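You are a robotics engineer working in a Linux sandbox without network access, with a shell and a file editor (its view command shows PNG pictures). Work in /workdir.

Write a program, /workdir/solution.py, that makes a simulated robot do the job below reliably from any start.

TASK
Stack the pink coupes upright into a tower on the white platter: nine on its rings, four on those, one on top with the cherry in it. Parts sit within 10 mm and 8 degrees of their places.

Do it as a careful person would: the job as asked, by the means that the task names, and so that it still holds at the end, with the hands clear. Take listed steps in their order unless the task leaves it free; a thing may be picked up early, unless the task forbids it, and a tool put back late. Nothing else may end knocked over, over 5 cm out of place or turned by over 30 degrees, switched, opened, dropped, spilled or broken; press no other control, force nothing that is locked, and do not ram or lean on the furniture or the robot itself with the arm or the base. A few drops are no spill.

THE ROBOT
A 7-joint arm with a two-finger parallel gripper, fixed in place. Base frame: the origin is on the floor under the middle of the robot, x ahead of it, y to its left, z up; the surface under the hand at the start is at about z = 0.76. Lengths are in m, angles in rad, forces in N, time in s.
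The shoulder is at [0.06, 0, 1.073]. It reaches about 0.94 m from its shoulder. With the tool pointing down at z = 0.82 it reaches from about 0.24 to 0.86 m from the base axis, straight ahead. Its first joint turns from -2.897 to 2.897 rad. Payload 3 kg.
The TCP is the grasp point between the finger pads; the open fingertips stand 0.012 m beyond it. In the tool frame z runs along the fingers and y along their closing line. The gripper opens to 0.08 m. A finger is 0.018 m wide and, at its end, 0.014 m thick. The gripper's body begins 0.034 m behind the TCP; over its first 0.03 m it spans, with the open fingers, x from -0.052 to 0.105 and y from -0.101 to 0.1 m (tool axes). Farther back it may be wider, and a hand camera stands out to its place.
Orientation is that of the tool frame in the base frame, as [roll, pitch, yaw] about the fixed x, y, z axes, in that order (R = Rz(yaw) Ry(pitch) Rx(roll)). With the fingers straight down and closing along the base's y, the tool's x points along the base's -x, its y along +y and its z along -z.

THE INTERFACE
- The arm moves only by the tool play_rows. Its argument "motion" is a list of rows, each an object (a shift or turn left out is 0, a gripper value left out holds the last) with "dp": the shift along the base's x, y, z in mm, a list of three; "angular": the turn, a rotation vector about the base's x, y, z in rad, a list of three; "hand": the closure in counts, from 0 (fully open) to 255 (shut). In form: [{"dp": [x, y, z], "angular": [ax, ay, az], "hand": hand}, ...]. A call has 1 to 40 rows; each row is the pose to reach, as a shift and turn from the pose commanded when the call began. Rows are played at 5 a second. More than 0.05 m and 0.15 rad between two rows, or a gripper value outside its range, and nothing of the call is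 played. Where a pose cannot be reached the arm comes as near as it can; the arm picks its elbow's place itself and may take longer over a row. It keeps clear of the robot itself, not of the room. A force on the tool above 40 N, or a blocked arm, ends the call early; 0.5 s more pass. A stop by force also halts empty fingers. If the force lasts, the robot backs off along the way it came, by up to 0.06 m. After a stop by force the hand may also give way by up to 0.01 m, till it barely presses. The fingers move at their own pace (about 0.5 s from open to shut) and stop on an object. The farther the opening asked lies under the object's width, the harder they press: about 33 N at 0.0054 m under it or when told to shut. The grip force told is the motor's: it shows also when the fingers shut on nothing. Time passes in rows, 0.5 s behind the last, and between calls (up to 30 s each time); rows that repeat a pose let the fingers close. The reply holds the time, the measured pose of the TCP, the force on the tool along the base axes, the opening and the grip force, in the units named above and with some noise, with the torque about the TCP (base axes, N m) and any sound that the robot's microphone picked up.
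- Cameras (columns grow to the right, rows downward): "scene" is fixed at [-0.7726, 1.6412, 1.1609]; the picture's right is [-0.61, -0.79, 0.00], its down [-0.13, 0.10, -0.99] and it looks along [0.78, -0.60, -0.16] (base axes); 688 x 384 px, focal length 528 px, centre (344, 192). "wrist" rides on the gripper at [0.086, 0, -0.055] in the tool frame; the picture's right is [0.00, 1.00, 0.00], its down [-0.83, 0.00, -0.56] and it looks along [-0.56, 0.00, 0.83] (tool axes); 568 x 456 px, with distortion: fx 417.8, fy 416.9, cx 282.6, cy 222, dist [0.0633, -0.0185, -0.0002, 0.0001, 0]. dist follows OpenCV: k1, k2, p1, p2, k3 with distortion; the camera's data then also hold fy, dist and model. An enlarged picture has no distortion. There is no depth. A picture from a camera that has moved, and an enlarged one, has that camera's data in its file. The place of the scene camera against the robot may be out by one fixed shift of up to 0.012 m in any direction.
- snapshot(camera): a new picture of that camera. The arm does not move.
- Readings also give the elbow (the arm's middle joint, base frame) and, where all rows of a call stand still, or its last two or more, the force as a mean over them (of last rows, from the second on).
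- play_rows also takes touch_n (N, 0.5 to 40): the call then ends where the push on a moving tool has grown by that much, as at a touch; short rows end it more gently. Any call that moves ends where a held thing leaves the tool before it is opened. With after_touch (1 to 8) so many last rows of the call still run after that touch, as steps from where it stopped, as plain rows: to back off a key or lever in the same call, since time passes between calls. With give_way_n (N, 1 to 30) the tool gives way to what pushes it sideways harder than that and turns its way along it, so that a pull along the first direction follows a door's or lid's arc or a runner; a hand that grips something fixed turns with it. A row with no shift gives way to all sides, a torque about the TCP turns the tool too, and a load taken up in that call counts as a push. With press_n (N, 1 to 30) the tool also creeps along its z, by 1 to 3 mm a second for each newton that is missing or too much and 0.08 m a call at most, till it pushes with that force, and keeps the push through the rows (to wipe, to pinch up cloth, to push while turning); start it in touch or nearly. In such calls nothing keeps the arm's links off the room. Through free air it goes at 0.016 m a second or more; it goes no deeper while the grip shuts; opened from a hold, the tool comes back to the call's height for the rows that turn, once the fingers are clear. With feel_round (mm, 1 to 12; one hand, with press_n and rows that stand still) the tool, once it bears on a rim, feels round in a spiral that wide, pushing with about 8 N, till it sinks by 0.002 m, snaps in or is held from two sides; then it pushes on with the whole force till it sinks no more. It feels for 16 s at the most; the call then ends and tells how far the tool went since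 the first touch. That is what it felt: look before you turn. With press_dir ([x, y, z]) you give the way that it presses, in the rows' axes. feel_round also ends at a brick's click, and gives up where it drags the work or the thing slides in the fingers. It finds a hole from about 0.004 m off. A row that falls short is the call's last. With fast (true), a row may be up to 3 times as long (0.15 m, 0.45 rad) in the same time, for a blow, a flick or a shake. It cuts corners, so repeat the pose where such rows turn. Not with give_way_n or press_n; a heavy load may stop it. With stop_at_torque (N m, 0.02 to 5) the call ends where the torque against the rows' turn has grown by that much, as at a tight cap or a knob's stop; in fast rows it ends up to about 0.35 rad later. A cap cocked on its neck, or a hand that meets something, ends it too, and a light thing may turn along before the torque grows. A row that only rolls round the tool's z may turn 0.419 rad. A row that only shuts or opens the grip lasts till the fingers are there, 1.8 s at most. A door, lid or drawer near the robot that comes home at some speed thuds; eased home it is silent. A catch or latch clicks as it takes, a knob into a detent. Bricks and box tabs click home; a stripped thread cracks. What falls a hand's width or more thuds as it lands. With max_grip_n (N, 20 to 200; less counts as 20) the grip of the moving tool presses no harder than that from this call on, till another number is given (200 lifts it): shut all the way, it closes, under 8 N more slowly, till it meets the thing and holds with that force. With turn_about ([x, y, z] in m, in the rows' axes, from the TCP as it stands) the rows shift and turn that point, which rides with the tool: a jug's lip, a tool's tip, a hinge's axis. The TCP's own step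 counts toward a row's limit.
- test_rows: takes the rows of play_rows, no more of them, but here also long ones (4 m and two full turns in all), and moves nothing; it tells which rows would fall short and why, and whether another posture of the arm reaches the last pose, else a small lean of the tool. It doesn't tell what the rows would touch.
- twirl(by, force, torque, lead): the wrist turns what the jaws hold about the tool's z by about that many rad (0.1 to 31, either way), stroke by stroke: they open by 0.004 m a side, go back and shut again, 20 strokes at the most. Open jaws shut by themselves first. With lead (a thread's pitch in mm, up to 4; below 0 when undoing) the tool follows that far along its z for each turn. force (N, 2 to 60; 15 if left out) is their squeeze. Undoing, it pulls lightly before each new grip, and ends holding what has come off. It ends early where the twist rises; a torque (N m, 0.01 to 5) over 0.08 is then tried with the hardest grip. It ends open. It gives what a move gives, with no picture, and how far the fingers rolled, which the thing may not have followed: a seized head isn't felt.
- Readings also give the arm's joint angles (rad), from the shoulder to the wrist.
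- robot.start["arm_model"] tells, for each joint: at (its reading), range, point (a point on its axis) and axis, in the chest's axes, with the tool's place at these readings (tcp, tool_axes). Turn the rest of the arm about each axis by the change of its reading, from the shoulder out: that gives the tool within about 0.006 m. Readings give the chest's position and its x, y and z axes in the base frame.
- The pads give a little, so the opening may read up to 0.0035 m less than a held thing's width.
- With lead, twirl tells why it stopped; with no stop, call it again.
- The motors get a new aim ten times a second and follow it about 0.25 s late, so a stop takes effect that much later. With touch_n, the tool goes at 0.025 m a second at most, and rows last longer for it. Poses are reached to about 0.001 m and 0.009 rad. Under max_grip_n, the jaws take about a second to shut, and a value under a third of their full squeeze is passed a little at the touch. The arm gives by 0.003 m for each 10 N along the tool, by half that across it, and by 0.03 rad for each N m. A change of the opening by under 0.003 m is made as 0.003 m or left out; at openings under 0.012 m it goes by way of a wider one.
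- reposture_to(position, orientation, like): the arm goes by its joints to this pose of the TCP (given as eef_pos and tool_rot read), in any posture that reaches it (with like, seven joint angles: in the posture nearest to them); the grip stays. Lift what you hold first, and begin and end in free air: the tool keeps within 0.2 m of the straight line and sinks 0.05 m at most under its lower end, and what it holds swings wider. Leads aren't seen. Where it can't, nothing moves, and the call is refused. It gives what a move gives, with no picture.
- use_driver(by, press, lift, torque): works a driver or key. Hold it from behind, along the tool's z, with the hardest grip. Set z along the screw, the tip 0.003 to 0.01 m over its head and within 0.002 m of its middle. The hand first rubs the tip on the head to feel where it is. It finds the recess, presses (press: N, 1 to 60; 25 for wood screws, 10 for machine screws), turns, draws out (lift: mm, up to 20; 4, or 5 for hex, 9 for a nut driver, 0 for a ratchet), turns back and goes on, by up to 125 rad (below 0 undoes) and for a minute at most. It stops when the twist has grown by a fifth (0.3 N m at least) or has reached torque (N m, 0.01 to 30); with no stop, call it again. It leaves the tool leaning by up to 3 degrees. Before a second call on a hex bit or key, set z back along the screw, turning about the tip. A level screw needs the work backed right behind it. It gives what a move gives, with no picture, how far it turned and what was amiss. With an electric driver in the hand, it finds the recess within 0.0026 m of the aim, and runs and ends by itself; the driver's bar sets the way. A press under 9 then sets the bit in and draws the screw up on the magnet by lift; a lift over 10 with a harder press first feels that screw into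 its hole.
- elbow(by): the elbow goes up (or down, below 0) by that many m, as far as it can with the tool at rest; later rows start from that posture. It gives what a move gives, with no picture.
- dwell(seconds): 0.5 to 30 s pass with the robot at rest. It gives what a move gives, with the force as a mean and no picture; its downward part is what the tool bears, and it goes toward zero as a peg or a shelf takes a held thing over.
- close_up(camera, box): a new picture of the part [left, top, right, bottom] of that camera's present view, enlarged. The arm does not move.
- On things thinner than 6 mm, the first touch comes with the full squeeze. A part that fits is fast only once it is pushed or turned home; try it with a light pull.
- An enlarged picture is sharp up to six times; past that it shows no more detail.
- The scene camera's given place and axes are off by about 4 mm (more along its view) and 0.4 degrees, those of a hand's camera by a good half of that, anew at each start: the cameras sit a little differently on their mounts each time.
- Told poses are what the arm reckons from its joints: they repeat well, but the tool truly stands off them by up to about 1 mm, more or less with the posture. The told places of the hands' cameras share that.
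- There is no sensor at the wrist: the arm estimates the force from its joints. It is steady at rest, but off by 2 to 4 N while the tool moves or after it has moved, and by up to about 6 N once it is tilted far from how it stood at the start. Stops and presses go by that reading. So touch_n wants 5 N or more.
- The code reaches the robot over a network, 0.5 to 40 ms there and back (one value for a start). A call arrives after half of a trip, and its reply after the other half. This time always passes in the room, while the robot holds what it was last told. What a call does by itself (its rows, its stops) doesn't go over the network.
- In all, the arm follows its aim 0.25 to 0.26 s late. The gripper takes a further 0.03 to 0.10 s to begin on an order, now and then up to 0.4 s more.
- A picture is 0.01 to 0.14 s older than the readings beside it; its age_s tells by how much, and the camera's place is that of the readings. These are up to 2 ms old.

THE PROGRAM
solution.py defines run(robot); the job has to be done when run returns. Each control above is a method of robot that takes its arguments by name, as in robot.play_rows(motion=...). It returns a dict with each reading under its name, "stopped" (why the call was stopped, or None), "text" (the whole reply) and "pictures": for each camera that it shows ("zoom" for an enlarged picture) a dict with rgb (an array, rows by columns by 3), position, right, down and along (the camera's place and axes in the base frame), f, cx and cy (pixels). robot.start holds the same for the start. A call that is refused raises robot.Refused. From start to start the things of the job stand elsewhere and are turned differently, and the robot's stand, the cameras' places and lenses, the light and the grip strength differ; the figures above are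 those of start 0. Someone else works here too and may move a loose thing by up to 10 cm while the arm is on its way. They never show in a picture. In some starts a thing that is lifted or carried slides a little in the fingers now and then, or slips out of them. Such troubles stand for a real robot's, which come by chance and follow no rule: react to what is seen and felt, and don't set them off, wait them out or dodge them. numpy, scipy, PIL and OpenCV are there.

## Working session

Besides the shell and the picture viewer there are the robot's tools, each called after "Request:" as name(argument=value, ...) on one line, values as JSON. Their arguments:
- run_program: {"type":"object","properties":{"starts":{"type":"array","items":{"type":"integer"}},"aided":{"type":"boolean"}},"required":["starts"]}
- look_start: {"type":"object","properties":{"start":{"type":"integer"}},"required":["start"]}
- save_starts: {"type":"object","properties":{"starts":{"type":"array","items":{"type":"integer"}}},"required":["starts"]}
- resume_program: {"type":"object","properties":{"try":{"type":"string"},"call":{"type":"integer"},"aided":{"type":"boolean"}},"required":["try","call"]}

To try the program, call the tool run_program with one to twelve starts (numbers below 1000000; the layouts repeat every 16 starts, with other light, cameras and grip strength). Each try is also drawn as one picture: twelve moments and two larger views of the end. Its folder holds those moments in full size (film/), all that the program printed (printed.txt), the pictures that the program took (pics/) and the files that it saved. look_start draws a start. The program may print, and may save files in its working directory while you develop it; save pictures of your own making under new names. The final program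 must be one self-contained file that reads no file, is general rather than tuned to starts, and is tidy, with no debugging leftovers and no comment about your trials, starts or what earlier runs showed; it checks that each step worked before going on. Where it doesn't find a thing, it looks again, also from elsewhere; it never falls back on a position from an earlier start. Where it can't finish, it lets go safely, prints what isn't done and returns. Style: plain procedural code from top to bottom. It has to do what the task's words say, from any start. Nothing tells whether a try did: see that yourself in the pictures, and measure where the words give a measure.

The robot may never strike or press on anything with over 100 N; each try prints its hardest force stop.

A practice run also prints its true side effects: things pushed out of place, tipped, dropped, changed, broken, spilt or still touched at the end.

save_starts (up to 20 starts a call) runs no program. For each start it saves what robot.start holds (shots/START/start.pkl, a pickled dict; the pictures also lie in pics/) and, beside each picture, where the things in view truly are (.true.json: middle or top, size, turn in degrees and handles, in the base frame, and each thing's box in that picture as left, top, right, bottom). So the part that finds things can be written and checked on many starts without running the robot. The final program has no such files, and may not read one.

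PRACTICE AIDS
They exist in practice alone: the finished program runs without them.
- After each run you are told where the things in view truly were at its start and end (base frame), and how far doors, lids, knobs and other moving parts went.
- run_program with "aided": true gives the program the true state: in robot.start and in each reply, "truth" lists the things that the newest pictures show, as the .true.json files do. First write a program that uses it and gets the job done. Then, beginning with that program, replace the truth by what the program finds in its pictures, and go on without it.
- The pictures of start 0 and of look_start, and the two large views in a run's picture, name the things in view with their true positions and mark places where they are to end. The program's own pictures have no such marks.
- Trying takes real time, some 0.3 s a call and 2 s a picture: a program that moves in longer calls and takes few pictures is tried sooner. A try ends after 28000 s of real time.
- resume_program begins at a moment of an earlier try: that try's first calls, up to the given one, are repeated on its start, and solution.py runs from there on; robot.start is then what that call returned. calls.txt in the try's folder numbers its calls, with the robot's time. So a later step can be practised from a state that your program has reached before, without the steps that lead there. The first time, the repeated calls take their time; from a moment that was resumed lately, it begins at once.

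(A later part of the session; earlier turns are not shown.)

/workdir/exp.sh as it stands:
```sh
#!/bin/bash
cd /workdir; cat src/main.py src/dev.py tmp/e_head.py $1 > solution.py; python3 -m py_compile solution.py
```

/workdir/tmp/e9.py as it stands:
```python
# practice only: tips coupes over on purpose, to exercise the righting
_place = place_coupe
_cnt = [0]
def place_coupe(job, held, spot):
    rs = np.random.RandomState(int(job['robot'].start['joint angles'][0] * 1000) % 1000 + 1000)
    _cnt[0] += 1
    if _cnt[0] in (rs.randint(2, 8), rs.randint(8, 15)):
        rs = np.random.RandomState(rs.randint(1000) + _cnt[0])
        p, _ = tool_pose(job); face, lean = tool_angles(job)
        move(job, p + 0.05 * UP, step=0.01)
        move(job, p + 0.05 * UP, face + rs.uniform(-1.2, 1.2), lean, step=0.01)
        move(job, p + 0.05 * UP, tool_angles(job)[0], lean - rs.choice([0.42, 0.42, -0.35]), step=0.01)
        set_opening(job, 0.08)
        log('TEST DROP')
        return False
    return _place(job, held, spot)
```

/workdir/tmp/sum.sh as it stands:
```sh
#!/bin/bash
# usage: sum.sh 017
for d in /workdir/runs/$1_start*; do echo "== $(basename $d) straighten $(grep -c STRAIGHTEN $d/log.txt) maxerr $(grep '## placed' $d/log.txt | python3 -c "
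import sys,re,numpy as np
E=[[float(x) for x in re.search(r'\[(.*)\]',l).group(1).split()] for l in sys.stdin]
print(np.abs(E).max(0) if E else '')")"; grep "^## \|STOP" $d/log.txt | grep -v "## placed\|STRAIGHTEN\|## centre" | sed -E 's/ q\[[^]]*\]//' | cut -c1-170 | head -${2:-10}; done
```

```bash
cd /workdir && sed -n 1,520p src/main.py
```

```text
"""Builds a 9-4-1 tower of coupes on the ringed platter and puts the cherry into the top coupe.

Everything is found with the hand camera: the platter by its gold rings, the coupes by the gold
band at their rims, the cherry by its colour. A tool pose is (place, face, lean): the closing line
is always level, face is the direction in which the camera looks, and lean tips the fingers that way.
"""
from contextlib import suppress
from itertools import product

import cv2
import numpy as np
from scipy.ndimage import map_coordinates, maximum_filter
from scipy.optimize import least_squares, minimize
from scipy.spatial.transform import Rotation

UP = np.array([0.0, 0.0, 1.0])
SHOULDER = np.array([0.06, 0.0, 1.073])
WRIST_RANGE = (0.235, 0.692)  # comfortable distances of the wrist from the shoulder
SWING = 1.9  # how far the arm turns freely to either side

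FLOOR = 0.765  # inside of the trays and of the platter
RING_RADIUS = 0.0286
RING_PITCH = 0.064
TOWER_PITCH = 0.066  # leaves 4 mm between the bowls
LAYER = 0.0845
BOWL_RADIUS = 0.031
BAND_RADIUS = 0.0300  # a coupe's place is the middle of its gold band
BAND_HEIGHT = 0.0818
RIM_OVER_BAND = 0.0025
BOWL_HEIGHT = 0.068  # of its middle
STEM_HEIGHT = 0.026
COUPE_PARTS = (((0, 0.0255), (0.003, 0.0255)),  # (height, radius) along foot, stem and bowl
               ((0.005, 0.0035), (0.05, 0.004)),
               ((0.05, 0.008), (0.055, 0.019), (0.064, 0.027), (0.079, 0.031)))
UPRIGHT = np.cos(np.radians(4))
CHERRY_RADIUS = 0.0105

GRIP_DEPTH = 0.006  # of the TCP under the band
COUPE_OPENING = 0.074
STEM_OPENING = 0.03
CHERRY_OPENING = 0.0202  # a little under its width: the pads hold it with 1 or 2 N
CHERRY_RELEASE = 0.026
CHERRY_DEPTH = 0.0075  # of its middle under the TCP
FINGERTIP = 0.012
SLANT = np.pi / 4  # of the fingers against a coupe that is being stood up


# ---------------------------------------------------------------- geometry

def wrap(angle):
    return (angle + np.pi) % (2 * np.pi) - np.pi


def heading(angle):
    return np.array([np.cos(angle), np.sin(angle), 0.0])


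def direction_of(way):
    return np.arctan2(way[1], way[0])


def azimuth(place):
    return direction_of(place[:3] - SHOULDER)


def apart(a, b):
    """Distance as seen from above."""
    return np.linalg.norm((np.asarray(a) - b)[..., :2], axis=-1)


def at_height(place, z):
    return np.array([place[0], place[1], z])


def circle(centre, radius, axis=UP, count=72):
    first = np.cross(axis, [0.0, 1.0, 0.0] if abs(axis[2]) > 0.7 else UP)
    first /= np.linalg.norm(first)
    turn = np.arange(count)[:, None] * 2 * np.pi / count
    return centre + radius * (np.cos(turn) * first + np.sin(turn) * np.cross(axis, first))


def tool_axes(face, lean):
    x = -heading(face) * np.cos(lean) - UP * np.sin(lean)
    z = heading(face) * np.sin(lean) - UP * np.cos(lean)
    return np.column_stack([x, np.cross(z, x), z])


def reach_margin(place, face, lean):
    """How far the wrist stays inside its comfortable range at this pose."""
    fingers = tool_axes(face, lean)[:, 2]
    arm = place - 0.207 * fingers - SHOULDER
    along = arm @ fingers
    stretch = np.hypot(along, np.sqrt(arm @ arm - along ** 2) - 0.088)
    return min(stretch - WRIST_RANGE[0], WRIST_RANGE[1] - stretch)


def hand_outline(opening):
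    """Points on the lower outline of fingers, palm and camera, in tool axes."""
    fingers = [(x, side * (opening / 2 + out), z) for x in (-0.009, 0, 0.009) for side in (-1, 1)
               for out, z in ((0, FINGERTIP), (0.014, FINGERTIP), (0.016, -0.008), (0.026, -0.022))]
    palm = [(x, y, -0.034) for x in (-0.03, 0.03) for y in np.linspace(-0.1, 0.1, 9)]
    camera = [(x, y, -0.04) for x in (0.07, 0.105) for y in (-0.018, 0.018)]
    return np.array(fingers + palm + camera)


def clearance(place, face, lean, opening, coupes):
    """Least gap between the hand and the given standing coupes."""
    if not len(coupes):
        return 1.0
    points = (place + hand_outline(opening) @ tool_axes(face, lean).T)[:, None]
    coupes = np.array(coupes)
    return np.maximum(apart(points, coupes) - BOWL_RADIUS, points[..., 2] - coupes[:, 2] - RIM_OVER_BAND).min()


# ---------------------------------------------------------------- pictures

def make_view(picture, mount):
    rgb = cv2.GaussianBlur(picture['rgb'].astype(np.float32), (0, 0), 0.7) + 12
    axes = np.column_stack([picture['right'], picture['down'], picture['along']])
    view = {'told_at': np.array(picture['position'], float),
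            'told_axes': Rotation.from_matrix(axes).as_matrix(),
            'lens': np.array([[picture['f'], 0, picture['cx']],
                              [0, picture.get('fy', picture['f']), picture['cy']], [0, 0, 1]], float),
            'dist': np.array(picture.get('dist', np.zeros(5)), float),
            'green': rgb[..., 1],
            'gold': np.log(rgb[..., 1] / rgb[..., 2]),
            'red': np.log(rgb[..., 0] * rgb[..., 2] / rgb[..., 1] ** 2)}
    return mounted(view, mount)


def mounted(view, mount):
    """The view with the camera's mounting error (shift and turn in its own axes) taken out."""
    return dict(view, at=view['told_at'] + view['told_axes'] @ mount[:3],
                axes=view['told_axes'] @ Rotation.from_rotvec(mount[3:]).as_matrix())


def project(view, points):
    local = (points - view['at']) @ view['axes']
    depth = np.maximum(local[..., 2], 1e-3)
    x, y = np.clip(local[..., 0] / depth, -1.3, 1.3), np.clip(local[..., 1] / depth, -1.3, 1.3)
    k1, k2, p1, p2, k3 = view['dist']
    r2 = x * x + y * y
    gain = 1 + r2 * (k1 + r2 * (k2 + r2 * k3))
    bent = np.stack([x * gain + 2 * p1 * x * y + p2 * (r2 + 2 * x * x),
                     y * gain + 2 * p2 * x * y + p1 * (r2 + 2 * y * y)], -1)
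    return bent * np.diag(view['lens'])[:2] + view['lens'][:2, 2]


def rays(view, pixels):
    flat = cv2.undistortPoints(np.array(pixels, float).reshape(-1, 1, 2), view['lens'], view['dist'])[:, 0]
    ways = np.column_stack([flat, np.ones(len(flat))]) @ view['axes'].T
    return ways / np.linalg.norm(ways, axis=1, keepdims=True)


def on_plane(view, pixels, z):
    ways = rays(view, pixels)
    return view['at'] + ways * ((z - view['at'][2]) / np.minimum(ways[:, 2], -0.05))[:, None]


def sample(image, pixels):
    return map_coordinates(image, [pixels[..., 1], pixels[..., 0]], order=1, cval=np.nan)


def sideways(view, place):
    """How far a place lies to the right of the camera, which is along the closing line."""
    return (place - view['at']) @ view['axes'][:, 0]


def in_plain_view(view, points):
    """Which points lie in the picture, above the part that the fingers cover."""
    rows, columns = view['gold'].shape
    pixels = project(view, points)
    return np.all((pixels > 4) & (pixels < [columns - 4, 0.7 * rows]), axis=-1)


def plan_view(view, layer, z, cell):
    """A layer of the view as seen from above on the plane at height z, with the place of each cell."""
    rows, columns = view[layer].shape
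    pixels = [(u, v) for u in np.linspace(0, columns - 1, 7) for v in np.linspace(0, rows - 1, 7)]
    seen = np.clip(on_plane(view, pixels, z)[:, :2], view['at'][:2] - 0.6, view['at'][:2] + 0.6)
    xs, ys = (np.arange(low - 0.02, high + 0.02, cell) for low, high in zip(seen.min(0), seen.max(0)))
    grid = np.stack([*np.meshgrid(xs, ys), np.full((len(ys), len(xs)), z)], -1)
    pixels = project(view, grid).astype(np.float32)
    return grid, cv2.remap(view[layer], pixels[..., 0], pixels[..., 1], cv2.INTER_LINEAR, borderValue=np.nan)


def gold_circles(view, z, radius, contrast, least):
    """Middles of the level gold circles of this radius at height z, the plainest first."""
    cell, flank, count = 0.0015, 0.0045, 32
    grid, gold = plan_view(view, 'gold', z, cell)
    rows, columns = gold.shape
    pad = int((radius + flank) / cell) + 2
    gold = np.pad(gold, pad, constant_values=np.nan)
    votes = np.zeros((rows, columns), np.float32)
    for way in circle(0, 1, count=count):
        shifts = [pad + np.round(way[:2] * r / cell).astype(int) for r in (radius - flank, radius, radius + flank)]
        inner, line, outer = (gold[dy:dy + rows, dx:dx + columns] for dx, dy in shifts)
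        votes += np.fmin(np.fmax((line - np.maximum(inner, outer)) / contrast, 0), 1) / count
    best = (votes == maximum_filter(votes, 13)) & (votes > least)
    found = []
    for place in grid[best][np.argsort(-votes[best])]:
        if all(apart(place, other) > radius for other in found):
            found.append(place)
    return found


def trace(view, curve, width, search, contrast):
    """Finds the middle of a gold line beside each point of a closed curve: (pixels, normals, found)."""
    pixels = project(view, curve)
    along = np.roll(pixels, -1, 0) - np.roll(pixels, 1, 0)
    normals = along[:, ::-1] * [1, -1] / np.maximum(np.linalg.norm(along, axis=1, keepdims=True), 1e-6)
    scales = view['lens'][0, 0] / np.maximum(np.linalg.norm(curve - view['at'], axis=1), 0.03)
    found = np.zeros(len(curve), bool)
    for k, scale in enumerate(scales):
        side = int(1.4 * width * scale) + 4
        reach = int(2 * search * scale) + 2 + side
        steps = np.arange(-reach, reach + 1) / 2
        line = sample(view['gold'], pixels[k] + steps[:, None] * normals[k])
        ridge = np.nan_to_num(line[side:-side] - np.maximum(line[:-2 * side], line[2 * side:]))
        if ridge.max() < contrast:
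            continue
        top = side + np.argmax(ridge)
        for way in (-1, 1):
            slope = line[top::way][:side + 1]
            level = (slope[0] + slope[-1]) / 2
            j = np.argmax(slope < level)
            edge = steps[top] + way * (j - (level - slope[j]) / (slope[j - 1] - slope[j])) / 2
            pixels[k] += edge / 2 * normals[k]
        found[k] = np.isfinite(pixels[k]).all()
    return pixels, normals, found


def misfit(view, curve, traced):
    pixels, normals, found = traced
    return np.sum((project(view, curve) - pixels) * normals, axis=1)[found]


def fit_band(view, guess, free, axis=UP, trust=0.0):
    """Fits a coupe's band: (middle, axis, share seen). free: 2 its place, 3 also height, 5 also tilt.

    trust holds the fit near the guess in whatever way the picture leaves it open.
    """
    across = circle(0, 1, axis, 4)[:2]
    band = circle(0, BAND_RADIUS, axis)
    pixel = np.linalg.norm(guess - view['at']) / view['lens'][0, 0]

    def pose(x):
        x = np.pad(x, (0, 5 - free)) * pixel
        return guess + x[:3], Rotation.from_rotvec(x[3:] @ across / BAND_RADIUS).as_matrix()

    def curve(x):
        middle, turn = pose(x)
        return middle + band @ turn.T

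    def errors(x):
        off, scale = misfit(view, curve(x), traced), max(0.6, reach / 6 / pixel)
        return np.append(np.sign(off) * scale * np.sqrt(np.log1p((off / scale) ** 2)), trust * x)

    x = np.zeros(free)
    for reach in (0.004, 0.003, 0.002, 0.001):
        traced = trace(view, curve(x), 0.004, reach, 0.05)
        if traced[2].sum() < 12:
            return guess, axis, 0.0
        x = least_squares(errors, x, xtol=1e-3, ftol=1e-4).x
    middle, turn = pose(x)
    return middle, turn @ axis, np.sum(np.abs(misfit(view, curve(x), traced)) < max(1.0, 0.0005 / pixel)) / len(band)


def standing_coupes(view, floor):
    """Places of the coupes that stand at this level, upright or a little askew."""
    found = []
    for guess in gold_circles(view, floor + BAND_HEIGHT, BAND_RADIUS, 0.1, 0.33):
        place, _, share = fit_band(view, guess, 2)
        free_place, axis, free_share = fit_band(view, place, 5, trust=0.05)
        if max(share, free_share - 0.1) > 0.38 and abs(free_place[2] - place[2]) < 0.015 and axis[2] > 0.93:
            found.append(place if free_share < share + 0.2 else free_place)
    return found


def pink_patches(view, z):
    """(contrast, middle) of the pink patches of a bowl's size at height z."""
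    grid, red = plan_view(view, 'red', z, 0.002)
    levels = cv2.medianBlur(np.clip(80 + 200 * np.nan_to_num(red), 0, 255).astype(np.uint8), 15) / 200
    around = [np.roll(levels, shift, (0, 1)) for shift in circle(0, 24, count=16)[:, :2].round().astype(int)]
    contrast = cv2.GaussianBlur(levels - np.sort(around, axis=0)[-4], (0, 0), 3)
    best = (contrast == maximum_filter(contrast, 25)) & (contrast > 0.07) & in_plain_view(view, grid)
    return list(zip(contrast[best], grid[best]))


def pinkness(view, bowl, axis):
    """How much pinker than their surroundings the foot, stem and bowl of a coupe in this pose are."""
    labels = np.zeros(view['red'].shape, np.uint8)
    halo = int(0.012 * view['lens'][0, 0] / max(np.linalg.norm(bowl - view['at']), 0.05)) + 1
    unit = circle(0, 1, axis, 20)
    parts = [np.vstack([bowl + (height - BOWL_HEIGHT) * axis + radius * unit for height, radius in part]) for part in COUPE_PARTS]
    outlines = [cv2.convexHull(project(view, part).round().astype(np.int32)) for part in parts]
    for k, outline in enumerate(outlines):
        cv2.polylines(labels, [outline], True, 4 + k, halo)
    for k, outline in enumerate(outlines):
        cv2.fillConvexPoly(labels, outline, 1 + k)
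    drawn = labels > 0
    counts = np.bincount(labels[drawn], minlength=7)
    means = np.bincount(labels[drawn], view['red'][drawn], 7) / np.maximum(counts, 1)
    return np.where((counts[1:4] > 0) & (counts[4:] > 0), means[1:4] - means[4:], 0)


def fit_lying(views, bowl):
    """Fits a lying coupe to its outline in these views: (middle of its bowl, axis from foot to rim, pinkness)."""
    def pose(x):
        return bowl + 0.005 * x[:3], heading(0.15 * x[3]) * np.cos(0.06 * x[4]) + UP * np.sin(0.06 * x[4])

    def seen(x):
        return np.mean([pinkness(view, *pose(x)) for view in views], axis=0)

    def cost(x):
        return 0.002 * (x[2] ** 2 + x[4] ** 2) - seen(x).sum()

    starts = sorted((np.array([0, 0, 0, turn, 0.0]) for turn in range(42)), key=cost)[:4]
    fits = [minimize(cost, x, method='Nelder-Mead', options={'initial_simplex': x + np.eye(6, 5), 'xatol': 0.1, 'maxfev': 200})
            for x in starts]
    x = min(fits, key=lambda fit: fit.fun).x
    return *pose(x), seen(x)


def ring_middles(platter):
    """platter is (x, y, z, turn)."""
    u, v = heading(platter[3]), heading(platter[3] + np.pi / 2)
    return np.array([platter[:3] + RING_PITCH * (i * u + j * v) for i in (-1, 0, 1) for j in (-1, 0, 1)])


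def spot_platter(view):
    rings = np.array(gold_circles(view, FLOOR, RING_RADIUS, 0.04, 0.35)[:30])
    best, most = None, 6
    for middle in rings:
        for other in rings[np.abs(apart(rings, middle) - RING_PITCH) < 0.004]:
            platter = np.append(middle, np.arctan2(other[1] - middle[1], other[0] - middle[0]))
            count = sum(apart(rings, ring).min() < 0.006 for ring in ring_middles(platter))
            if count > most:
                best, most = platter, count
    return best


def fit_platter(views, platter):
    """Fits the platter and the camera's mounting error to the rings: (platter, mount, share seen).

    Each view may be off by a little more, as the arm's reckoning differs with its posture.
    """
    def pairs(x):
        rings = [circle(middle, RING_RADIUS, count=36) for middle in ring_middles(x[:4])]
        return [(view, ring) for view in map(mounted, views, x[4:10] + x[10:].reshape(-1, 6)) for ring in rings]

    def errors(x):
        return np.concatenate([misfit(view, ring, line) for (view, ring), line in zip(pairs(x), traced)])

    spread = np.repeat([0.0023, 0.004] + [0.0005, 0.0015] * len(views), 3)
    x = np.append(platter, 0 * spread)
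    for search in (0.005, 0.003, 0.001):
        traced = [trace(view, ring, 0.0016, search, 0.025) for view, ring in pairs(x)]
        x = least_squares(lambda x: np.append(np.arcsinh(errors(x)), x[4:] / spread), x, x_scale=0.001, max_nfev=8).x
    return x[:4], x[4:10], np.sum(np.abs(errors(x)) < 1.5) / (36 * len(traced))


def cherries(view, z):
    """Places of the deep red balls of a cherry's size with their middle at height z, the best first."""
    found = []
    for level in (0.4, 0.6):
        mask = cv2.morphologyEx((view['red'] > level).astype(np.uint8), cv2.MORPH_OPEN, np.ones((3, 3), np.uint8))
        for outline in cv2.findContours(mask, cv2.RETR_EXTERNAL, cv2.CHAIN_APPROX_NONE)[0]:
            guess = on_plane(view, outline[:, 0].mean(0), z)[0]
            size = CHERRY_RADIUS * view['lens'][0, 0] / np.linalg.norm(guess - view['at'])
            if size < 5 or not 0.3 < cv2.contourArea(outline) / (np.pi * size ** 2) < 2.2:
                continue
            ways = rays(view, outline)

            def off_ball(x):
                return np.linalg.norm(np.cross(ways, at_height(x, z) - view['at']), axis=1) - x[2]

            x = least_squares(off_ball, [*guess[:2], CHERRY_RADIUS], loss='cauchy', f_scale=0.0005, x_scale=0.001).x
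            roundness = np.mean(np.abs(off_ball(x)) < 0.0012)
            if roundness > 0.6 and 0.65 < x[2] / CHERRY_RADIUS < 1.25 and all(apart(x, place) > 0.01 for _, place in found):
                found.append((roundness, at_height(x, z)))
    return [place for _, place in sorted(found, key=lambda item: -item[0])]


def room_on_tray(view, cherry):
    """A function that tells how far points near the cherry lie from the edge of the tray."""
    cell = 0.001
    grid, gold = plan_view(view, 'gold', cherry[2] - 0.003, cell)
    around = np.abs(apart(grid, cherry) - 0.024) < 0.004
    tray, table = np.nanmedian(gold[around]), np.nanpercentile(gold, 3)
    edge = ((gold < (tray + table) / 2) & (apart(grid, cherry) > 0.018)).astype(np.uint8)
    edge = cv2.morphologyEx(edge, cv2.MORPH_OPEN, np.ones((7, 7), np.uint8))
    room = cv2.distanceTransform(1 - edge, cv2.DIST_L2, 5) * cell
    return lambda points: np.nan_to_num(sample(room, (points - grid[0, 0])[:, :2] / cell))


# ---------------------------------------------------------------- moving

def tool_pose(job):
    """(place, axes) of the tool."""
    reading = job['reading']
    return np.array(reading['eef_pos']), Rotation.from_euler('xyz', reading['tool_rot']).as_matrix()


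def face_at(place, face):
    """The same direction, counted within the range of the arm's last joint."""
    return azimuth(place) + wrap(face - azimuth(place) - np.pi / 4) + np.pi / 4


def tool_angles(job):
    place, axes = tool_pose(job)
    face = face_at(place, np.arctan2(-axes[0, 1], axes[1, 1]))
    return face, np.arctan2(axes[:, 2] @ heading(face), -axes[2, 2])


def safe_height(job, place, hang):
    """Height of the TCP at which something that hangs this far under it clears coupes and tower."""
    z = job['floor'] + LAYER
    for coupe in job['placed'].values():
        z = max(z, coupe[2] + RIM_OVER_BAND - 0.6 * max(0.0, apart(place, coupe) - 0.16))
    return z + hang + 0.02


def move(job, target, face=None, lean=None, step=0.03, hang=None, **options):
    """One smooth move, by step m a row on average; with hang it keeps a safe height. False if it fell short."""
    start, axes = tool_pose(job)
    face0, lean0 = tool_angles(job)
    face = face0 if face is None else face_at(target, face)
    lean = lean0 if lean is None else lean
    count = max(np.linalg.norm(target - start) / step, np.hypot(face - face0, lean - lean0) / 0.09)
    if count > 37:
        return (move(job, (start + target) / 2, (face0 + face) / 2, (lean0 + lean) / 2, step, hang, **options)
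                and move(job, target, face, lean, step, hang, **options))
    rows = []
    for share in (1 - np.cos(np.linspace(0, np.pi, int(count) + 3)[1:])) / 2:
        place = start + share * (target - start)
        if hang is not None:
            place[2] = max(place[2], safe_height(job, place, hang))
        turn = tool_axes(face0 + share * (face - face0), lean0 + share * (lean - lean0)) @ axes.T
        rows.append({'dp': (1000 * (place - start)).tolist(), 'angular': Rotation.from_matrix(turn).as_rotvec().tolist()})
    job['reading'] = job['robot'].play_rows(motion=rows + rows[-1:], **options)
    return not job['reading']['stopped'] and np.linalg.norm(tool_pose(job)[0] - place) < 0.005


def travel(job, target, face, lean, hang=0.03):
    """Up, across at a safe height, and down to the target. False if it fell short."""
    start, _ = tool_pose(job)
    clear = safe_height(job, start, hang)
    if start[2] < clear - 0.002 and not move(job, at_height(start, clear), step=0.015):
        return False
    above = at_height(target, max(target[2], safe_height(job, target, hang)))
    if not move(job, above, face, lean, step=0.025, hang=hang):
        return False
    return above[2] - target[2] < 0.002 or move(job, target, face, lean, step=0.015)


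def set_opening(job, opening):
    hand = int(round(np.clip(255 * (1 - opening / 0.08), 0, 255)))
    job['reading'] = job['robot'].play_rows(motion=[{'hand': hand}] * 2, max_grip_n=20)


def look(job):
    return make_view(job['robot'].snapshot(camera='wrist')['pictures']['wrist'], job['mount'])


def lookout(direction, radius=0.38):
    """A place high over the near edge of the table."""
    return SHOULDER + radius * heading(direction) + 0.09 * UP


def straighten_arm(job, direction):
    """Goes to the lookout and, where there is a way, brings the elbow upright over the line to the hand."""
    travel(job, lookout(direction), direction, 0.0, hang=0.08)
    reading = job['reading']
    if reading['eef_pos'][2] > SHOULDER[2]:
        with suppress(job['robot'].Refused):
            job['reading'] = job['robot'].reposture_to(position=reading['eef_pos'], orientation=reading['tool_rot'],
                                                       like=[azimuth(reading['eef_pos']), -0.35, 0, 1.9, 0, 1.5, 0])


def go_to(job, place, face, lean, hang=0.03):
    """Travels there, and anew from an upright posture if that fell short. False if it did not get there."""
    if travel(job, place, face, lean, hang):
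        return True
    if job['reading']['stopped']:
        return False
    log('SHORT', place, tool_pose(job)[0])
    straighten_arm(job, np.clip(azimuth(tool_pose(job)[0]), -1.3, 1.3))
    return not job['reading']['stopped'] and travel(job, place, face, lean, hang)


def look_from(job, place, face, lean):
    if not go_to(job, place, face, lean):
        raise RuntimeError('the arm did not get to where it was sent')
    return look(job)


def look_out(job, direction, radius=0.38):
    """A wide view of the table, as nearly in this direction from the robot as the arm allows."""
    direction = np.clip(direction, -SWING, SWING)
    go_to(job, lookout(direction, radius), direction, 0.0)
    return look(job)


# ---------------------------------------------------------------- finding things

def find_platter(job):
    """Finds the empty platter, measures it from several sides and lays out the tower on it."""
    first = azimuth(tool_pose(job)[0])
    for to_front in (0, 0.4, 0.8, -0.4, -0.8, 0.2, 0.6, 1.2, 1.6, 2.0, 1.0, -0.2, -0.6, -1.2):
        platter = spot_platter(look_out(job, first - to_front * np.copysign(1, first)))
        if platter is None:
            continue
        ahead = azimuth(platter)
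        straighten_arm(job, ahead)
        views = [look_from(job, platter[:3] - back * heading(ahead + side) + height * UP, ahead + side, lean)
                 for side, lean, back, height in ((0, 0, 0.09, 0.25), (0.9, 0, 0.07, 0.2), (0, -0.3, 0.03, 0.2),
                                                  (-0.9, 0, 0.07, 0.2), (0, 0.15, 0.09, 0.15))]
        platter, mount, share = fit_platter(views, platter)
        if share > 0.85 and np.linalg.norm(mount[:3]) < 0.012:
```

```bash
cd /workdir && sed -n 520,1000p src/main.py; cat src/dev.py
```

```text
        if share > 0.85 and np.linalg.norm(mount[:3]) < 0.012:
            break
    else:
        raise RuntimeError('the platter was not found')
    face = min(platter[3] + np.pi / 4 + np.arange(4) * np.pi / 2, key=lambda angle: abs(wrap(angle - ahead)))
    u, v = heading(face + np.pi / 4), heading(face - np.pi / 4)
    spots = []
    for layer, side in enumerate((3, 2, 1)):
        steps = np.arange(side) - (side - 1) / 2
        far_first = sorted(((i, j) for i in steps for j in steps), key=lambda ij: -sum(ij))
        spots += [platter[:3] + TOWER_PITCH * (i * u + j * v) + (BAND_HEIGHT + layer * LAYER) * UP for i, j in far_first]
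    away = max((u, v), key=lambda way: way @ heading(ahead))
    job.update(platter=platter, mount=mount, floor=platter[2], face=face, spots=spots, away=away)


def lies_loose(job, place):
    """Whether a place is in the strip of the table that holds trays and platter, and not in the tower."""
    offset = at_height(place - job['platter'][:3], 0)
    return (-0.36 < offset @ job['away'] < 0.12 and np.linalg.norm(offset) < 0.65
            and all(apart(place, coupe) > 0.04 for coupe in job['placed'].values()))


def behind_tower(job, view, place):
    sight = np.linspace(place, view['at'], 40)[:, None]
    tower = np.reshape(list(job['placed'].values()), (-1, 3))
    return np.any((apart(sight, tower) < BOWL_RADIUS + 0.005) & (sight[..., 2] < tower[:, 2]))


def loose_cherries(job, view):
    return [place for place in cherries(view, job['floor'] + CHERRY_RADIUS)
            if lies_loose(job, place) and not behind_tower(job, view, place)]


def loose_bowls(job, views):
    """Where a coupe may lie on its side, the likeliest place first."""
    patches = [(contrast, place) for view in views for contrast, place in pink_patches(view, job['floor'] + 0.028)
               if lies_loose(job, place) and not behind_tower(job, view, place)]
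    found = []
    for _, place in sorted(patches, key=lambda patch: -sum(contrast for contrast, other in patches if apart(other, patch[1]) < 0.02)):
        if all(apart(place, other) > 0.04 for other in found):
            found.append(place)
    return found


def note_coupes(job, view):
    """Brings the list of loose standing coupes up to date with this view."""
    seen = [place for place in standing_coupes(view, job['floor']) if lies_loose(job, place)]
    hidden = [place for place in job['loose'] if all(apart(place, other) > 0.04 for other in seen)
              and not (in_plain_view(view, circle(place, BAND_RADIUS)).all() and apart(place, view['at']) < 0.3)]
    job['loose'] = seen + hidden


def times_tried(job, place):
    return sum(apart(place, other) < 0.025 for other in job['tried'])


def survey(job):
    """Looks over the table on both sides of the platter till all coupes that are left are known. Returns the views."""
    job['loose'], views = [], []
    for radius, turns in ((0.36, (0.3, 0.65, -0.3, -0.65)), (0.46, (-1.0, -0.5, 0, 0.5, 1.0)), (0.28, (1.3, 0.8, 0.2, -0.2, -0.8, -1.3))):
        for turn in turns:
            views.append(look_out(job, azimuth(job['platter']) + turn, radius))
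            note_coupes(job, views[-1])
        job['loose'] = [place for place in job['loose'] if times_tried(job, place) < 4]
        if len(job['loose']) + len(job['placed']) >= len(job['spots']):
            break
    return views


# ---------------------------------------------------------------- coupes

def grip_place(coupe, face, lean):
    return coupe + GRIP_DEPTH * tool_axes(face, lean)[:, 2]


def plan_grip(job, coupe, spot):
    """(fault, face, lean) of the best grip that takes this coupe to this spot; fault is 0 if nothing is tight."""
    others = [other for other in job['loose'] + list(job['placed'].values()) if apart(other, coupe) > 0.02]
    plans = []
    for lean in np.radians([10, 15, 5, 20, 0, 25, 30]):
        at_spot = min(reach_margin(spot + lift * UP, job['face'], lean) for lift in (0, 0.1))
        for turn in np.radians(np.arange(-70, 71, 5)):
            face = azimuth(coupe) + turn
            reach = min(at_spot, *(reach_margin(coupe + lift * UP, face, lean) for lift in (0, 0.1)))
            gap = clearance(grip_place(coupe, face, lean), face, lean, COUPE_OPENING, others)
            fault = max(0, -reach) + 3 * max(0, 0.005 - gap)
            plans.append((fault, 0.004 * abs(turn) + 0.03 * abs(lean - np.radians(10)) - min(gap, 0.012), face, lean))
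    fault, _, face, lean = min(plans)
    return fault, face, lean


def choose_coupe(job, spot):
    """The nearest loose coupe that can be gripped freely, those that gave trouble last: (coupe, face, lean)."""
    plans = []
    for coupe in sorted(job['loose'], key=lambda place: (times_tried(job, place), apart(place, SHOULDER))):
        fault, face, lean = plan_grip(job, coupe, spot)
        plans.append((fault, coupe, face, lean))
        if fault == 0:
            break
    return min(plans, key=lambda plan: plan[0])[1:]


def holding_coupe(job):
    return job['reading']['gripper_width'] > 0.055 and job['reading']['grasp_force'] > 5


def back_off(job, opening=COUPE_OPENING):
    """Opens the fingers and draws them out along their length."""
    set_opening(job, opening)
    job['home'] = None
    place, axes = tool_pose(job)
    move(job, place - 0.03 * axes[:, 2], step=0.008)


def set_down(job, place, face, lean, opening):
    """Lowers what is held to this pose till it touches, and lets go. False, with the grip kept, if it did not get there."""
    if not go_to(job, place + 0.025 * UP, face, lean, hang=0.08):
        return False
    move(job, place, face, lean, step=0.002, touch_n=6)
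    back_off(job, opening)
    return True


def put_back(job):
    """Frees the hand: whatever it still holds goes back to where it was taken from."""
    opening = job['home'][3]
    gone = opening > CHERRY_RELEASE and job['reading']['grasp_force'] < 5
    if gone or not set_down(job, *job['home']):
        back_off(job, opening)


def take_coupe(job, coupe, face, lean):
    """Grips the coupe if it stands still where it was seen. Returns how it lies in the hand, in tool axes, or None."""
    set_opening(job, COUPE_OPENING)
    view = look_from(job, coupe + 0.045 * UP, face, lean)
    found, axis, share = fit_band(view, coupe, 5, trust=0.05)
    if axis[2] > UPRIGHT:
        found, axis, share = fit_band(view, coupe, 3)
    elif any(0.02 < apart(other, coupe) < 0.11 for other in job['loose']):
        return None  # one that stands askew needs room, so its neighbours go first
    if share < 0.5 or apart(found, coupe) > 0.005 or abs(found[2] - coupe[2]) > 0.008:
        return None
    if move(job, grip_place(found, face, lean), face, lean, step=0.004, touch_n=7):
        between, seen_axis, share = fit_band(look(job), found, 5, axis, trust=0.3)
        if share > 0.28 and np.linalg.norm(between - found) < 0.004:
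            set_opening(job, 0)
            place, axes = tool_pose(job)
            if holding_coupe(job):
                job['home'] = (place, face, lean, COUPE_OPENING)
                return {'middle': (found - place) @ axes, 'axis': axis @ axes, 'seen_axis': seen_axis @ axes}
    back_off(job)
    return None


def check_held(job, held):
    """Measures the held coupe anew: (how it lies now, view). The first is None if it has slid in the fingers."""
    place, axes = tool_pose(job)
    view = look(job)
    middle, seen_axis, share = fit_band(view, place + axes @ held['middle'], 5, axes @ held['axis'], trust=0.3)
    shift, turn = (middle - place) @ axes - held['middle'], seen_axis @ axes - held['seen_axis']
    log('held', shift * 1000, np.degrees(turn), share)
    if share < 0.28 or np.hypot(shift[0], shift[2]) > 0.003 or np.linalg.norm(turn) > 0.06:
        return None, view
    job['midline'].append(sideways(view, middle))
    return {'middle': held['middle'] + shift, 'axis': held['axis'] + turn}, view


def pose_for(held, spot, face):
    """(place, face, lean) of the tool that puts the held coupe upright on the spot."""
    axis = held['axis']
    lean = np.arctan2(-axis[0], -axis[2])
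    axes = tool_axes(face, lean)
    tilt = at_height(axes @ axis, 0)
    return spot - axes @ held['middle'] + 0.03 * tilt, face, lean


def support_in_place(job, view, spot):
    """Whether the rings or rims that the coupe is to stand on are seen where they are expected."""
    if spot[2] < job['floor'] + LAYER:
        lines = [(circle(middle, RING_RADIUS), 0.0016) for middle in ring_middles(job['platter'])]
    else:
        lines = [(circle(coupe, BAND_RADIUS), 0.004) for coupe in job['placed'].values() if abs(spot[2] - LAYER - coupe[2]) < 0.01]
    matches = [np.sum(np.abs(misfit(view, curve, trace(view, curve, width, 0.003, 0.04))) < 3) for curve, width in lines]
    return max(matches) >= 22


def place_coupe(job, held, spot):
    """Carries the held coupe to the spot and stands it there. False if that did not come about."""
    place, face, lean = pose_for(held, spot, job['face'])
    high = safe_height(job, place, 0.08)
    if not go_to(job, at_height(place, high) - 0.03 * heading(face), face, lean, hang=0.08):
        return False
    now, view = check_held(job, held)
    if now is None or not support_in_place(job, view, spot):
        return False
    place, face, lean = pose_for(now, spot, face)
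    if not (move(job, at_height(place, high), face, lean) and move(job, place + 0.032 * UP, face, lean, step=0.006, touch_n=7)):
        return False
    now, _ = check_held(job, held)
    if now is None:
        return False
    place, face, lean = pose_for(now, spot, face)
    if not move(job, place + 0.008 * UP, face, lean, step=0.003, touch_n=7):
        return False
    move(job, place, face, lean, step=0.001, touch_n=6)
    if not holding_coupe(job) or tool_pose(job)[0][2] - place[2] > 0.0025:
        return False
    back_off(job)
    return True


def look_at_coupe(job, coupe, face, lean):
    return look_from(job, coupe + 0.1 * UP - 0.03 * heading(face), face, lean)


def carry_coupe(job, coupe, face, lean, spot):
    """Takes a standing coupe to the spot. False if it was not taken, slipped out or had to be set down again."""
    held = take_coupe(job, coupe, face, lean)
    if held is None:
        return False
    place, axes = tool_pose(job)
    axis = axes @ held['axis']
    if axis[2] < UPRIGHT:
        # Its foot rests on an edge, from which it leans away: it is first stood clear of that.
        log('ASKEW', axis)
        if not set_down(job, place + 0.02 * heading(direction_of(axis)), face, lean, COUPE_OPENING):
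            put_back(job)
        return False
    if place_coupe(job, held, spot):
        return True
    slipped = not holding_coupe(job)
    log('LOST' if slipped else 'PUT BACK')
    put_back(job)
    if slipped:
        print('A coupe slipped out of the fingers.')
    elif job['placed']:
        straighten_arm(job, azimuth(job['platter']))
    else:
        find_platter(job)
    return False


def coupe_at(job, spot, lean):
    """The place of the coupe that stands on or beside this spot of the tower, or None."""
    for side in (0, 0.6, -0.6):
        view = look_at_coupe(job, spot, job['face'] + side, lean)
        for guess in [spot] + [place for place in standing_coupes(view, spot[2] - BAND_HEIGHT) if apart(place, spot) < 0.04]:
            found, _, share = fit_band(view, guess, 3)
            if share > 0.6 and abs(found[2] - spot[2]) < 0.006:
                return found
    return None


def stack_coupe(job, index):
    """One attempt to fill this spot of the tower."""
    if abs(job['reading']['joint angles'][2]) > 0.9:
        log('STRAIGHTEN')
        straighten_arm(job, azimuth(job['platter']))
    spot = job['spots'][index]
    coupe, face, lean = choose_coupe(job, spot)
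    job['tried'].append(coupe)
    job['loose'] = [other for other in job['loose'] if other is not coupe]
    note_coupes(job, look_at_coupe(job, coupe, face, lean))
    if not any(apart(other, coupe) < 0.02 for other in job['loose']):
        return
    coupe = min(job['loose'], key=lambda other: apart(other, coupe))
    _, face, lean = plan_grip(job, coupe, spot)
    if not carry_coupe(job, coupe, face, lean, spot):
        return
    job['loose'] = [other for other in job['loose'] if other is not coupe]
    job['vacated'].append(coupe)
    job['placed'][index] = spot
    for _ in range(3):
        found = coupe_at(job, spot, min(lean, 0.2))
        if found is None:
            del job['placed'][index]
            return
        log('placed', index, (found - spot) * 1000, 1)
        job['placed'][index] = found
        if apart(found, spot) < 0.005:
            return
        carry_coupe(job, found, job['face'], lean, spot)
    raise RuntimeError('a coupe does not stay on its place in the tower')


# ---------------------------------------------------------------- a coupe that has fallen over

def measure_lying(job, bowl):
    """Looks at a pink patch from three sides: (middle of the bowl, axis) if it is a lying coupe, else None."""
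    views = []
    for side in (-0.8, 0, 0.8):
        face = azimuth(bowl) + side
        go_to(job, bowl + 0.22 * UP - 0.07 * heading(face), face, 0.0)
        views.append(look(job))
    fits = [fit_lying(views, place) for place in loose_bowls(job, views)[:4] if apart(place, bowl) < 0.1]
    log('lying', fits)
    for bowl, axis, pink in sorted(fits, key=lambda fit: -fit[2].sum()):
        if pink.min() > 0.03 and pink.sum() > 0.25:
            return bowl, axis
    return None


def lay_on_tray(job, bowl, axis, tray, rim_to, attempt):
    """Takes a lying coupe by its stem and lays it on the tray, with its rim in this direction. False if not."""
    place = bowl + (STEM_HEIGHT - BOWL_HEIGHT) * axis + 0.004 * UP
    tower = list(job['placed'].values())
    turns = [turn for turn in (0, np.pi) if clearance(place, direction_of(axis) + turn, 0.0, STEM_OPENING, tower) > 0.003
             and abs(face_at(place, direction_of(axis) + turn) - azimuth(place) - np.pi / 4) < 2.7]
    if not turns:
        return False
    turn = turns[attempt % len(turns)]
    face = direction_of(axis) + turn
    set_opening(job, STEM_OPENING)
    if not go_to(job, place + 0.06 * UP, face, 0.0) or not move(job, place, face, 0.0, step=0.004, touch_n=7):
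        return False
    set_opening(job, 0)
    log('stem', job['reading']['gripper_width'], job['reading']['grasp_force'])
    if not 0.002 < job['reading']['gripper_width'] < 0.014:
        back_off(job, STEM_OPENING)
        return False
    job['home'] = (tool_pose(job)[0], face, 0.0, STEM_OPENING)
    place = at_height(tray + (STEM_HEIGHT - BOWL_HEIGHT) * heading(rim_to), job['floor'] + BOWL_RADIUS)
    if set_down(job, place, rim_to + turn, 0.0, STEM_OPENING):
        return True
    put_back(job)
    return False


def stand_up(job, bowl, axis, face_then):
    """Takes a lying coupe slantwise by its bowl, tips it upright and stands it where it lay."""
    face, lean = direction_of(axis), -SLANT
    band = bowl + (BAND_HEIGHT - BOWL_HEIGHT) * axis
    place = grip_place(band, face, lean)
    set_opening(job, 0.08)
    if not go_to(job, place - 0.06 * tool_axes(face, lean)[:, 2], face, lean):
        return
    if move(job, place, face, lean, step=0.004, touch_n=7):
        set_opening(job, 0)
    if not holding_coupe(job):
        back_off(job, 0.08)
        return
    place, axes = tool_pose(job)
    job['home'] = (place, face, lean, 0.08)
    held = {'middle': (band - place) @ axes, 'axis': axis @ axes}
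    spot = at_height(bowl, job['floor'] + BAND_HEIGHT)
    if set_down(job, *pose_for(held, spot, face_then), COUPE_OPENING):
        job['loose'] = [spot]
    else:
        log('NOT STOOD UP')
        put_back(job)


def free_tray(job, in_the_way):
    """The middle of the emptied tray that lies farthest from these things."""
    vacated = np.array(job['vacated'])
    left = np.cross(job['away'], vacated - job['platter'][:3])[:, 2] > 0
    middles = [vacated[side].mean(0) for side in (left, ~left) if side.any()]
    return max(middles, key=lambda middle: apart(in_the_way, middle).min())


def right_coupe(job, views, attempt):
    """One attempt to stand a fallen coupe upright on an emptied tray."""
    bowls = loose_bowls(job, views)
    lying = next(filter(None, (measure_lying(job, bowl) for bowl in bowls[:5])), None)
    if lying is None or not job['vacated']:
        raise RuntimeError('no further coupe was found')
    tray = free_tray(job, [job['platter'][:3]] + [bowl for bowl in bowls if apart(bowl, lying[0]) > 0.09]
                     + [cherry for view in views for cherry in loose_cherries(job, view)])
    # The wrist has more play to the side than outwards, so the hand slants as far sideways as its reach allows.
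    aside = next((turn for turn in np.radians([60, 45, 30]) if reach_margin(tray + 0.11 * UP, azimuth(tray) + turn, SLANT) > 0), 0.3)
    rim_to = azimuth(tray) + np.pi - aside
    if lay_on_tray(job, *lying, tray, rim_to, attempt):
        lying = measure_lying(job, at_height(tray, lying[0][2]))
        if lying is not None and apart(lying[0], tray) < 0.06 and lying[1] @ heading(rim_to) > 0.85:
            stand_up(job, *lying, azimuth(tray) + aside)
    straighten_arm(job, azimuth(job['platter']))


def build_tower(job):
    rightings = 0
    for _ in range(70):
        empty = [index for index in range(len(job['spots'])) if index not in job['placed']]
        if not empty:
            return
        if not job['loose']:
            views = survey(job)
        if job['loose']:
            stack_coupe(job, empty[0])
        elif rightings < 8:
            right_coupe(job, views, rightings)
            rightings += 1
        else:
            raise RuntimeError('a fallen coupe could not be stood up')
    raise RuntimeError('too many attempts failed')


# ---------------------------------------------------------------- cherry

def find_cherry(job):
    """Looks for the cherry till two close views agree on its place: (place, view)."""
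    for radius, turn in [(0.3, turn) for turn in (-0.4, 0.4, 0.8, 0, -0.8)] + [(0.48, turn) for turn in np.arange(-1.2, 1.3, 0.4)]:
        for cherry in loose_cherries(job, look_out(job, azimuth(job['platter']) + turn, radius))[:3]:
            for _ in range(4):
                place, face = cherry + 0.09 * UP, azimuth(cherry)
                if reach_margin(place, face, 0.0) < -0.02 or clearance(place, face, 0.0, 0.08, list(job['placed'].values())) < 0.005:
                    break
                view = look_from(job, place, face, 0.0)
                seen = sorted(loose_cherries(job, view), key=lambda other: apart(other, cherry))
                if not seen:
                    break
                moved, cherry = apart(seen[0], cherry), seen[0]
                if moved < 0.002:
                    return cherry, view
    raise RuntimeError('the cherry was not found')


def preset_opening(job, opening):
    """Sets the empty fingers to about this opening, and leaves the order so wide that they will not squeeze."""
    for wider, more in product((0.005, 0.0043, 0.006, 0.0036), (0, 0.0004, -0.0003)):
        set_opening(job, opening + wider)
        set_opening(job, opening + more)
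        if abs(job['reading']['gripper_width'] - opening) < 0.00055:
            break
    set_opening(job, job['reading']['gripper_width'] + 0.0009)


def centre_over_cherry(job, cherry):
    """Shifts the hand till the cherry lies midway between the fingers. False if the cherry has gone."""
    for _ in range(6):
        view = look(job)
        seen = [place for place in cherries(view, cherry[2]) if apart(place, cherry) < 0.005]
        if not seen:
            return False
        place, axes = tool_pose(job)
        along, across = (seen[0] - place) @ axes[:, 0], sideways(view, seen[0]) - np.median(job['midline'])
        log('centre', along * 1000, across * 1000)
        if abs(along) < 0.0015 and abs(across) < 0.0005:
            break
        move(job, place + along * axes[:, 0] + across * axes[:, 1])
    return abs(across) < 0.0012


def holding_cherry(job):
    place = tool_pose(job)[0] - (CHERRY_DEPTH + FINGERTIP) / 2 * UP
    return any(apart(seen, place) < 0.009 for seen in cherries(look(job), place[2]))


def take_cherry(job, cherry, view, attempt):
    """Slides the fingers down over the cherry, clear of the tray's lip: shutting them on it would dent it."""
    room = room_on_tray(view, cherry)
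    place = cherry + CHERRY_DEPTH * UP
    tips = hand_outline(CHERRY_OPENING)
    tips = tips[tips[:, 2] == FINGERTIP]

    def merit(turn):
        face = azimuth(cherry) + turn
        gap = clearance(place, face, 0.0, CHERRY_OPENING, list(job['placed'].values()))
        return min(room(place + tips @ tool_axes(face, 0.0).T).min(), gap, 0.02) - 0.001 * abs(turn)

    face = azimuth(cherry) + sorted(np.radians(np.arange(-90, 91, 15)), key=merit, reverse=True)[attempt % 3]
    log('cherry face', np.degrees(face - azimuth(cherry)), merit(face - azimuth(cherry)))
    preset_opening(job, CHERRY_OPENING - 0.0003 * min(attempt, 3))
    if not (move(job, place + 0.05 * UP, face, 0.0, step=0.01) and move(job, place + 0.017 * UP, face, 0.0, step=0.004, touch_n=7)):
        return False
    if not centre_over_cherry(job, cherry):
        return False
    above = tool_pose(job)[0]
    move(job, at_height(above, place[2]), step=0.0013, touch_n=8)
    job['home'] = (tool_pose(job)[0], face, 0.0, CHERRY_RELEASE)
    if move(job, above, step=0.003) and holding_cherry(job):
        return True
    move(job, job['home'][0] + 0.004 * UP, step=0.003, touch_n=6)
    back_off(job, CHERRY_RELEASE)
    return False


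def cherry_in_coupe(job, coupe):
    """Whether a dark red patch lies at the bottom of this coupe's bowl."""
    view = look_from(job, coupe + 0.09 * UP, azimuth(coupe), 0.0)
    rest = coupe - 0.0155 * UP
    towards = (view['at'] - rest) / np.linalg.norm(view['at'] - rest)


# ======== development logger (not in the final program)
import pickle as _pk, sys as _sys, traceback as _tb
_L = []; _T = []; _last = {}
def log(*a):
    with np.printoptions(precision=3, suppress=True, linewidth=200):
        _T.append('## ' + ' '.join(str(round(x, 4) if isinstance(x, float) else x) for x in a))
def _where():
    f = _sys._getframe(2); names = []
    while f and len(names) < 4:
        if f.f_code.co_name not in ('move', 'look', 'call', 'run', '_run', 'build_tower', '<listcomp>', '<module>'): names.append(f.f_code.co_name)
        if f.f_code.co_name == 'run': break
        f = f.f_back
    return '<'.join(names[:3])
class _Proxy:
    def __init__(s, r): s.r = r; s.start = r.start; s.Refused = r.Refused; s.n = 0
    def __getattr__(s, name):
        def call(**k):
            w = _where(); s.n += 1
            r = getattr(s.r, name)(**k)
            if r['pictures']:
                _L.append(dict(tag=w, n=s.n, pic=list(r['pictures'].values())[0], truth=r.get('truth'), r=dict(_last), mount=_J.get('job', {}).get('mount')))
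                _T.append(f'{s.n} pic {len(_L)-1} {w}')
            elif 'eef_pos' in r:
                _last.update({a: b for a, b in r.items() if a not in ('pictures', 'truth', 'text')})
                heard = [l for l in r['text'].split('\n') if l.startswith('heard')]
                _T.append(f"{s.n} {w} t{r['time']} p{r['eef_pos']} F{r['contact_force']} w{r['gripper_width']} g{r['grasp_force']} q{np.round(r['joint angles'], 2).tolist()} {'STOP ' + r['stopped'][:90] if r['stopped'] else ''} {heard or ''}")
            else: _T.append(f"{s.n} {w} {name} {r['text'][:200]}")
            return r
        return call
_J = {}
_look = look
def look(job):
    _J['job'] = job
    return _look(job)
_run = run
def run(robot):
    try: _run(_Proxy(robot))
    finally:
        open('log.txt', 'w').write('\n'.join(_T) + '\n')
        for l in _L: l['pic'] = {a: b for a, b in l['pic'].items() if a != 'rgb'}
        _pk.dump(_L, open('log.pkl', 'wb'))
        _pk.dump({a: b for a, b in _J.get('job', {}).items() if a not in ('robot', 'reading')}, open('job.pkl', 'wb'))
```

```bash
cd /workdir && sed -n 925,1010p src/main.py; sed -i 's/grep -v "## placed\\|STRAIGHTEN\\|## centre"/grep -v "## placed\\|STRAIGHTEN\\|## centre\\|## held\\|## lying"/' tmp/sum.sh; ./exp.sh tmp/e9.py; wc -l solution.py
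```

```text
                    break
                view = look_from(job, place, face, 0.0)
                seen = sorted(loose_cherries(job, view), key=lambda other: apart(other, cherry))
                if not seen:
                    break
                moved, cherry = apart(seen[0], cherry), seen[0]
                if moved < 0.002:
                    return cherry, view
    raise RuntimeError('the cherry was not found')


def preset_opening(job, opening):
    """Sets the empty fingers to about this opening, and leaves the order so wide that they will not squeeze."""
    for wider, more in product((0.005, 0.0043, 0.006, 0.0036), (0, 0.0004, -0.0003)):
        set_opening(job, opening + wider)
        set_opening(job, opening + more)
        if abs(job['reading']['gripper_width'] - opening) < 0.00055:
            break
    set_opening(job, job['reading']['gripper_width'] + 0.0009)


def centre_over_cherry(job, cherry):
    """Shifts the hand till the cherry lies midway between the fingers. False if the cherry has gone."""
    for _ in range(6):
        view = look(job)
        seen = [place for place in cherries(view, cherry[2]) if apart(place, cherry) < 0.005]
        if not seen:
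            return False
        place, axes = tool_pose(job)
        along, across = (seen[0] - place) @ axes[:, 0], sideways(view, seen[0]) - np.median(job['midline'])
        log('centre', along * 1000, across * 1000)
        if abs(along) < 0.0015 and abs(across) < 0.0005:
            break
        move(job, place + along * axes[:, 0] + across * axes[:, 1])
    return abs(across) < 0.0012


def holding_cherry(job):
    place = tool_pose(job)[0] - (CHERRY_DEPTH + FINGERTIP) / 2 * UP
    return any(apart(seen, place) < 0.009 for seen in cherries(look(job), place[2]))


def take_cherry(job, cherry, view, attempt):
    """Slides the fingers down over the cherry, clear of the tray's lip: shutting them on it would dent it."""
    room = room_on_tray(view, cherry)
    place = cherry + CHERRY_DEPTH * UP
    tips = hand_outline(CHERRY_OPENING)
    tips = tips[tips[:, 2] == FINGERTIP]

    def merit(turn):
        face = azimuth(cherry) + turn
        gap = clearance(place, face, 0.0, CHERRY_OPENING, list(job['placed'].values()))
        return min(room(place + tips @ tool_axes(face, 0.0).T).min(), gap, 0.02) - 0.001 * abs(turn)

    face = azimuth(cherry) + sorted(np.radians(np.arange(-90, 91, 15)), key=merit, reverse=True)[attempt % 3]
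    log('cherry face', np.degrees(face - azimuth(cherry)), merit(face - azimuth(cherry)))
    preset_opening(job, CHERRY_OPENING - 0.0003 * min(attempt, 3))
    if not (move(job, place + 0.05 * UP, face, 0.0, step=0.01) and move(job, place + 0.017 * UP, face, 0.0, step=0.004, touch_n=7)):
        return False
    if not centre_over_cherry(job, cherry):
        return False
    above = tool_pose(job)[0]
    move(job, at_height(above, place[2]), step=0.0013, touch_n=8)
    job['home'] = (tool_pose(job)[0], face, 0.0, CHERRY_RELEASE)
    if move(job, above, step=0.003) and holding_cherry(job):
        return True
    move(job, job['home'][0] + 0.004 * UP, step=0.003, touch_n=6)
    back_off(job, CHERRY_RELEASE)
    return False


def cherry_in_coupe(job, coupe):
    """Whether a dark red patch lies at the bottom of this coupe's bowl."""
    view = look_from(job, coupe + 0.09 * UP, azimuth(coupe), 0.0)
    rest = coupe - 0.0155 * UP
    towards = (view['at'] - rest) / np.linalg.norm(view['at'] - rest)
    inside, around = (project(view, np.vstack([circle(rest, radius, towards) for radius in radii]))
                      for radii in ((0.002, 0.004, 0.006), (0.015, 0.018)))
    darkness = np.nanmedian(sample(view['green'], inside)) / np.nanmedian(sample(view['green'], around))
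    log('in coupe', darkness, np.nanmedian(sample(view['red'], inside)))
    return darkness < 0.77 and np.nanmedian(sample(view['red'], inside)) > 0.35


def add_cherry(job):
    top = job['placed'][len(job['spots']) - 1]
    # The fingers cannot open inside the bowl, so their tips stay just over the rim.
1114 solution.py
```

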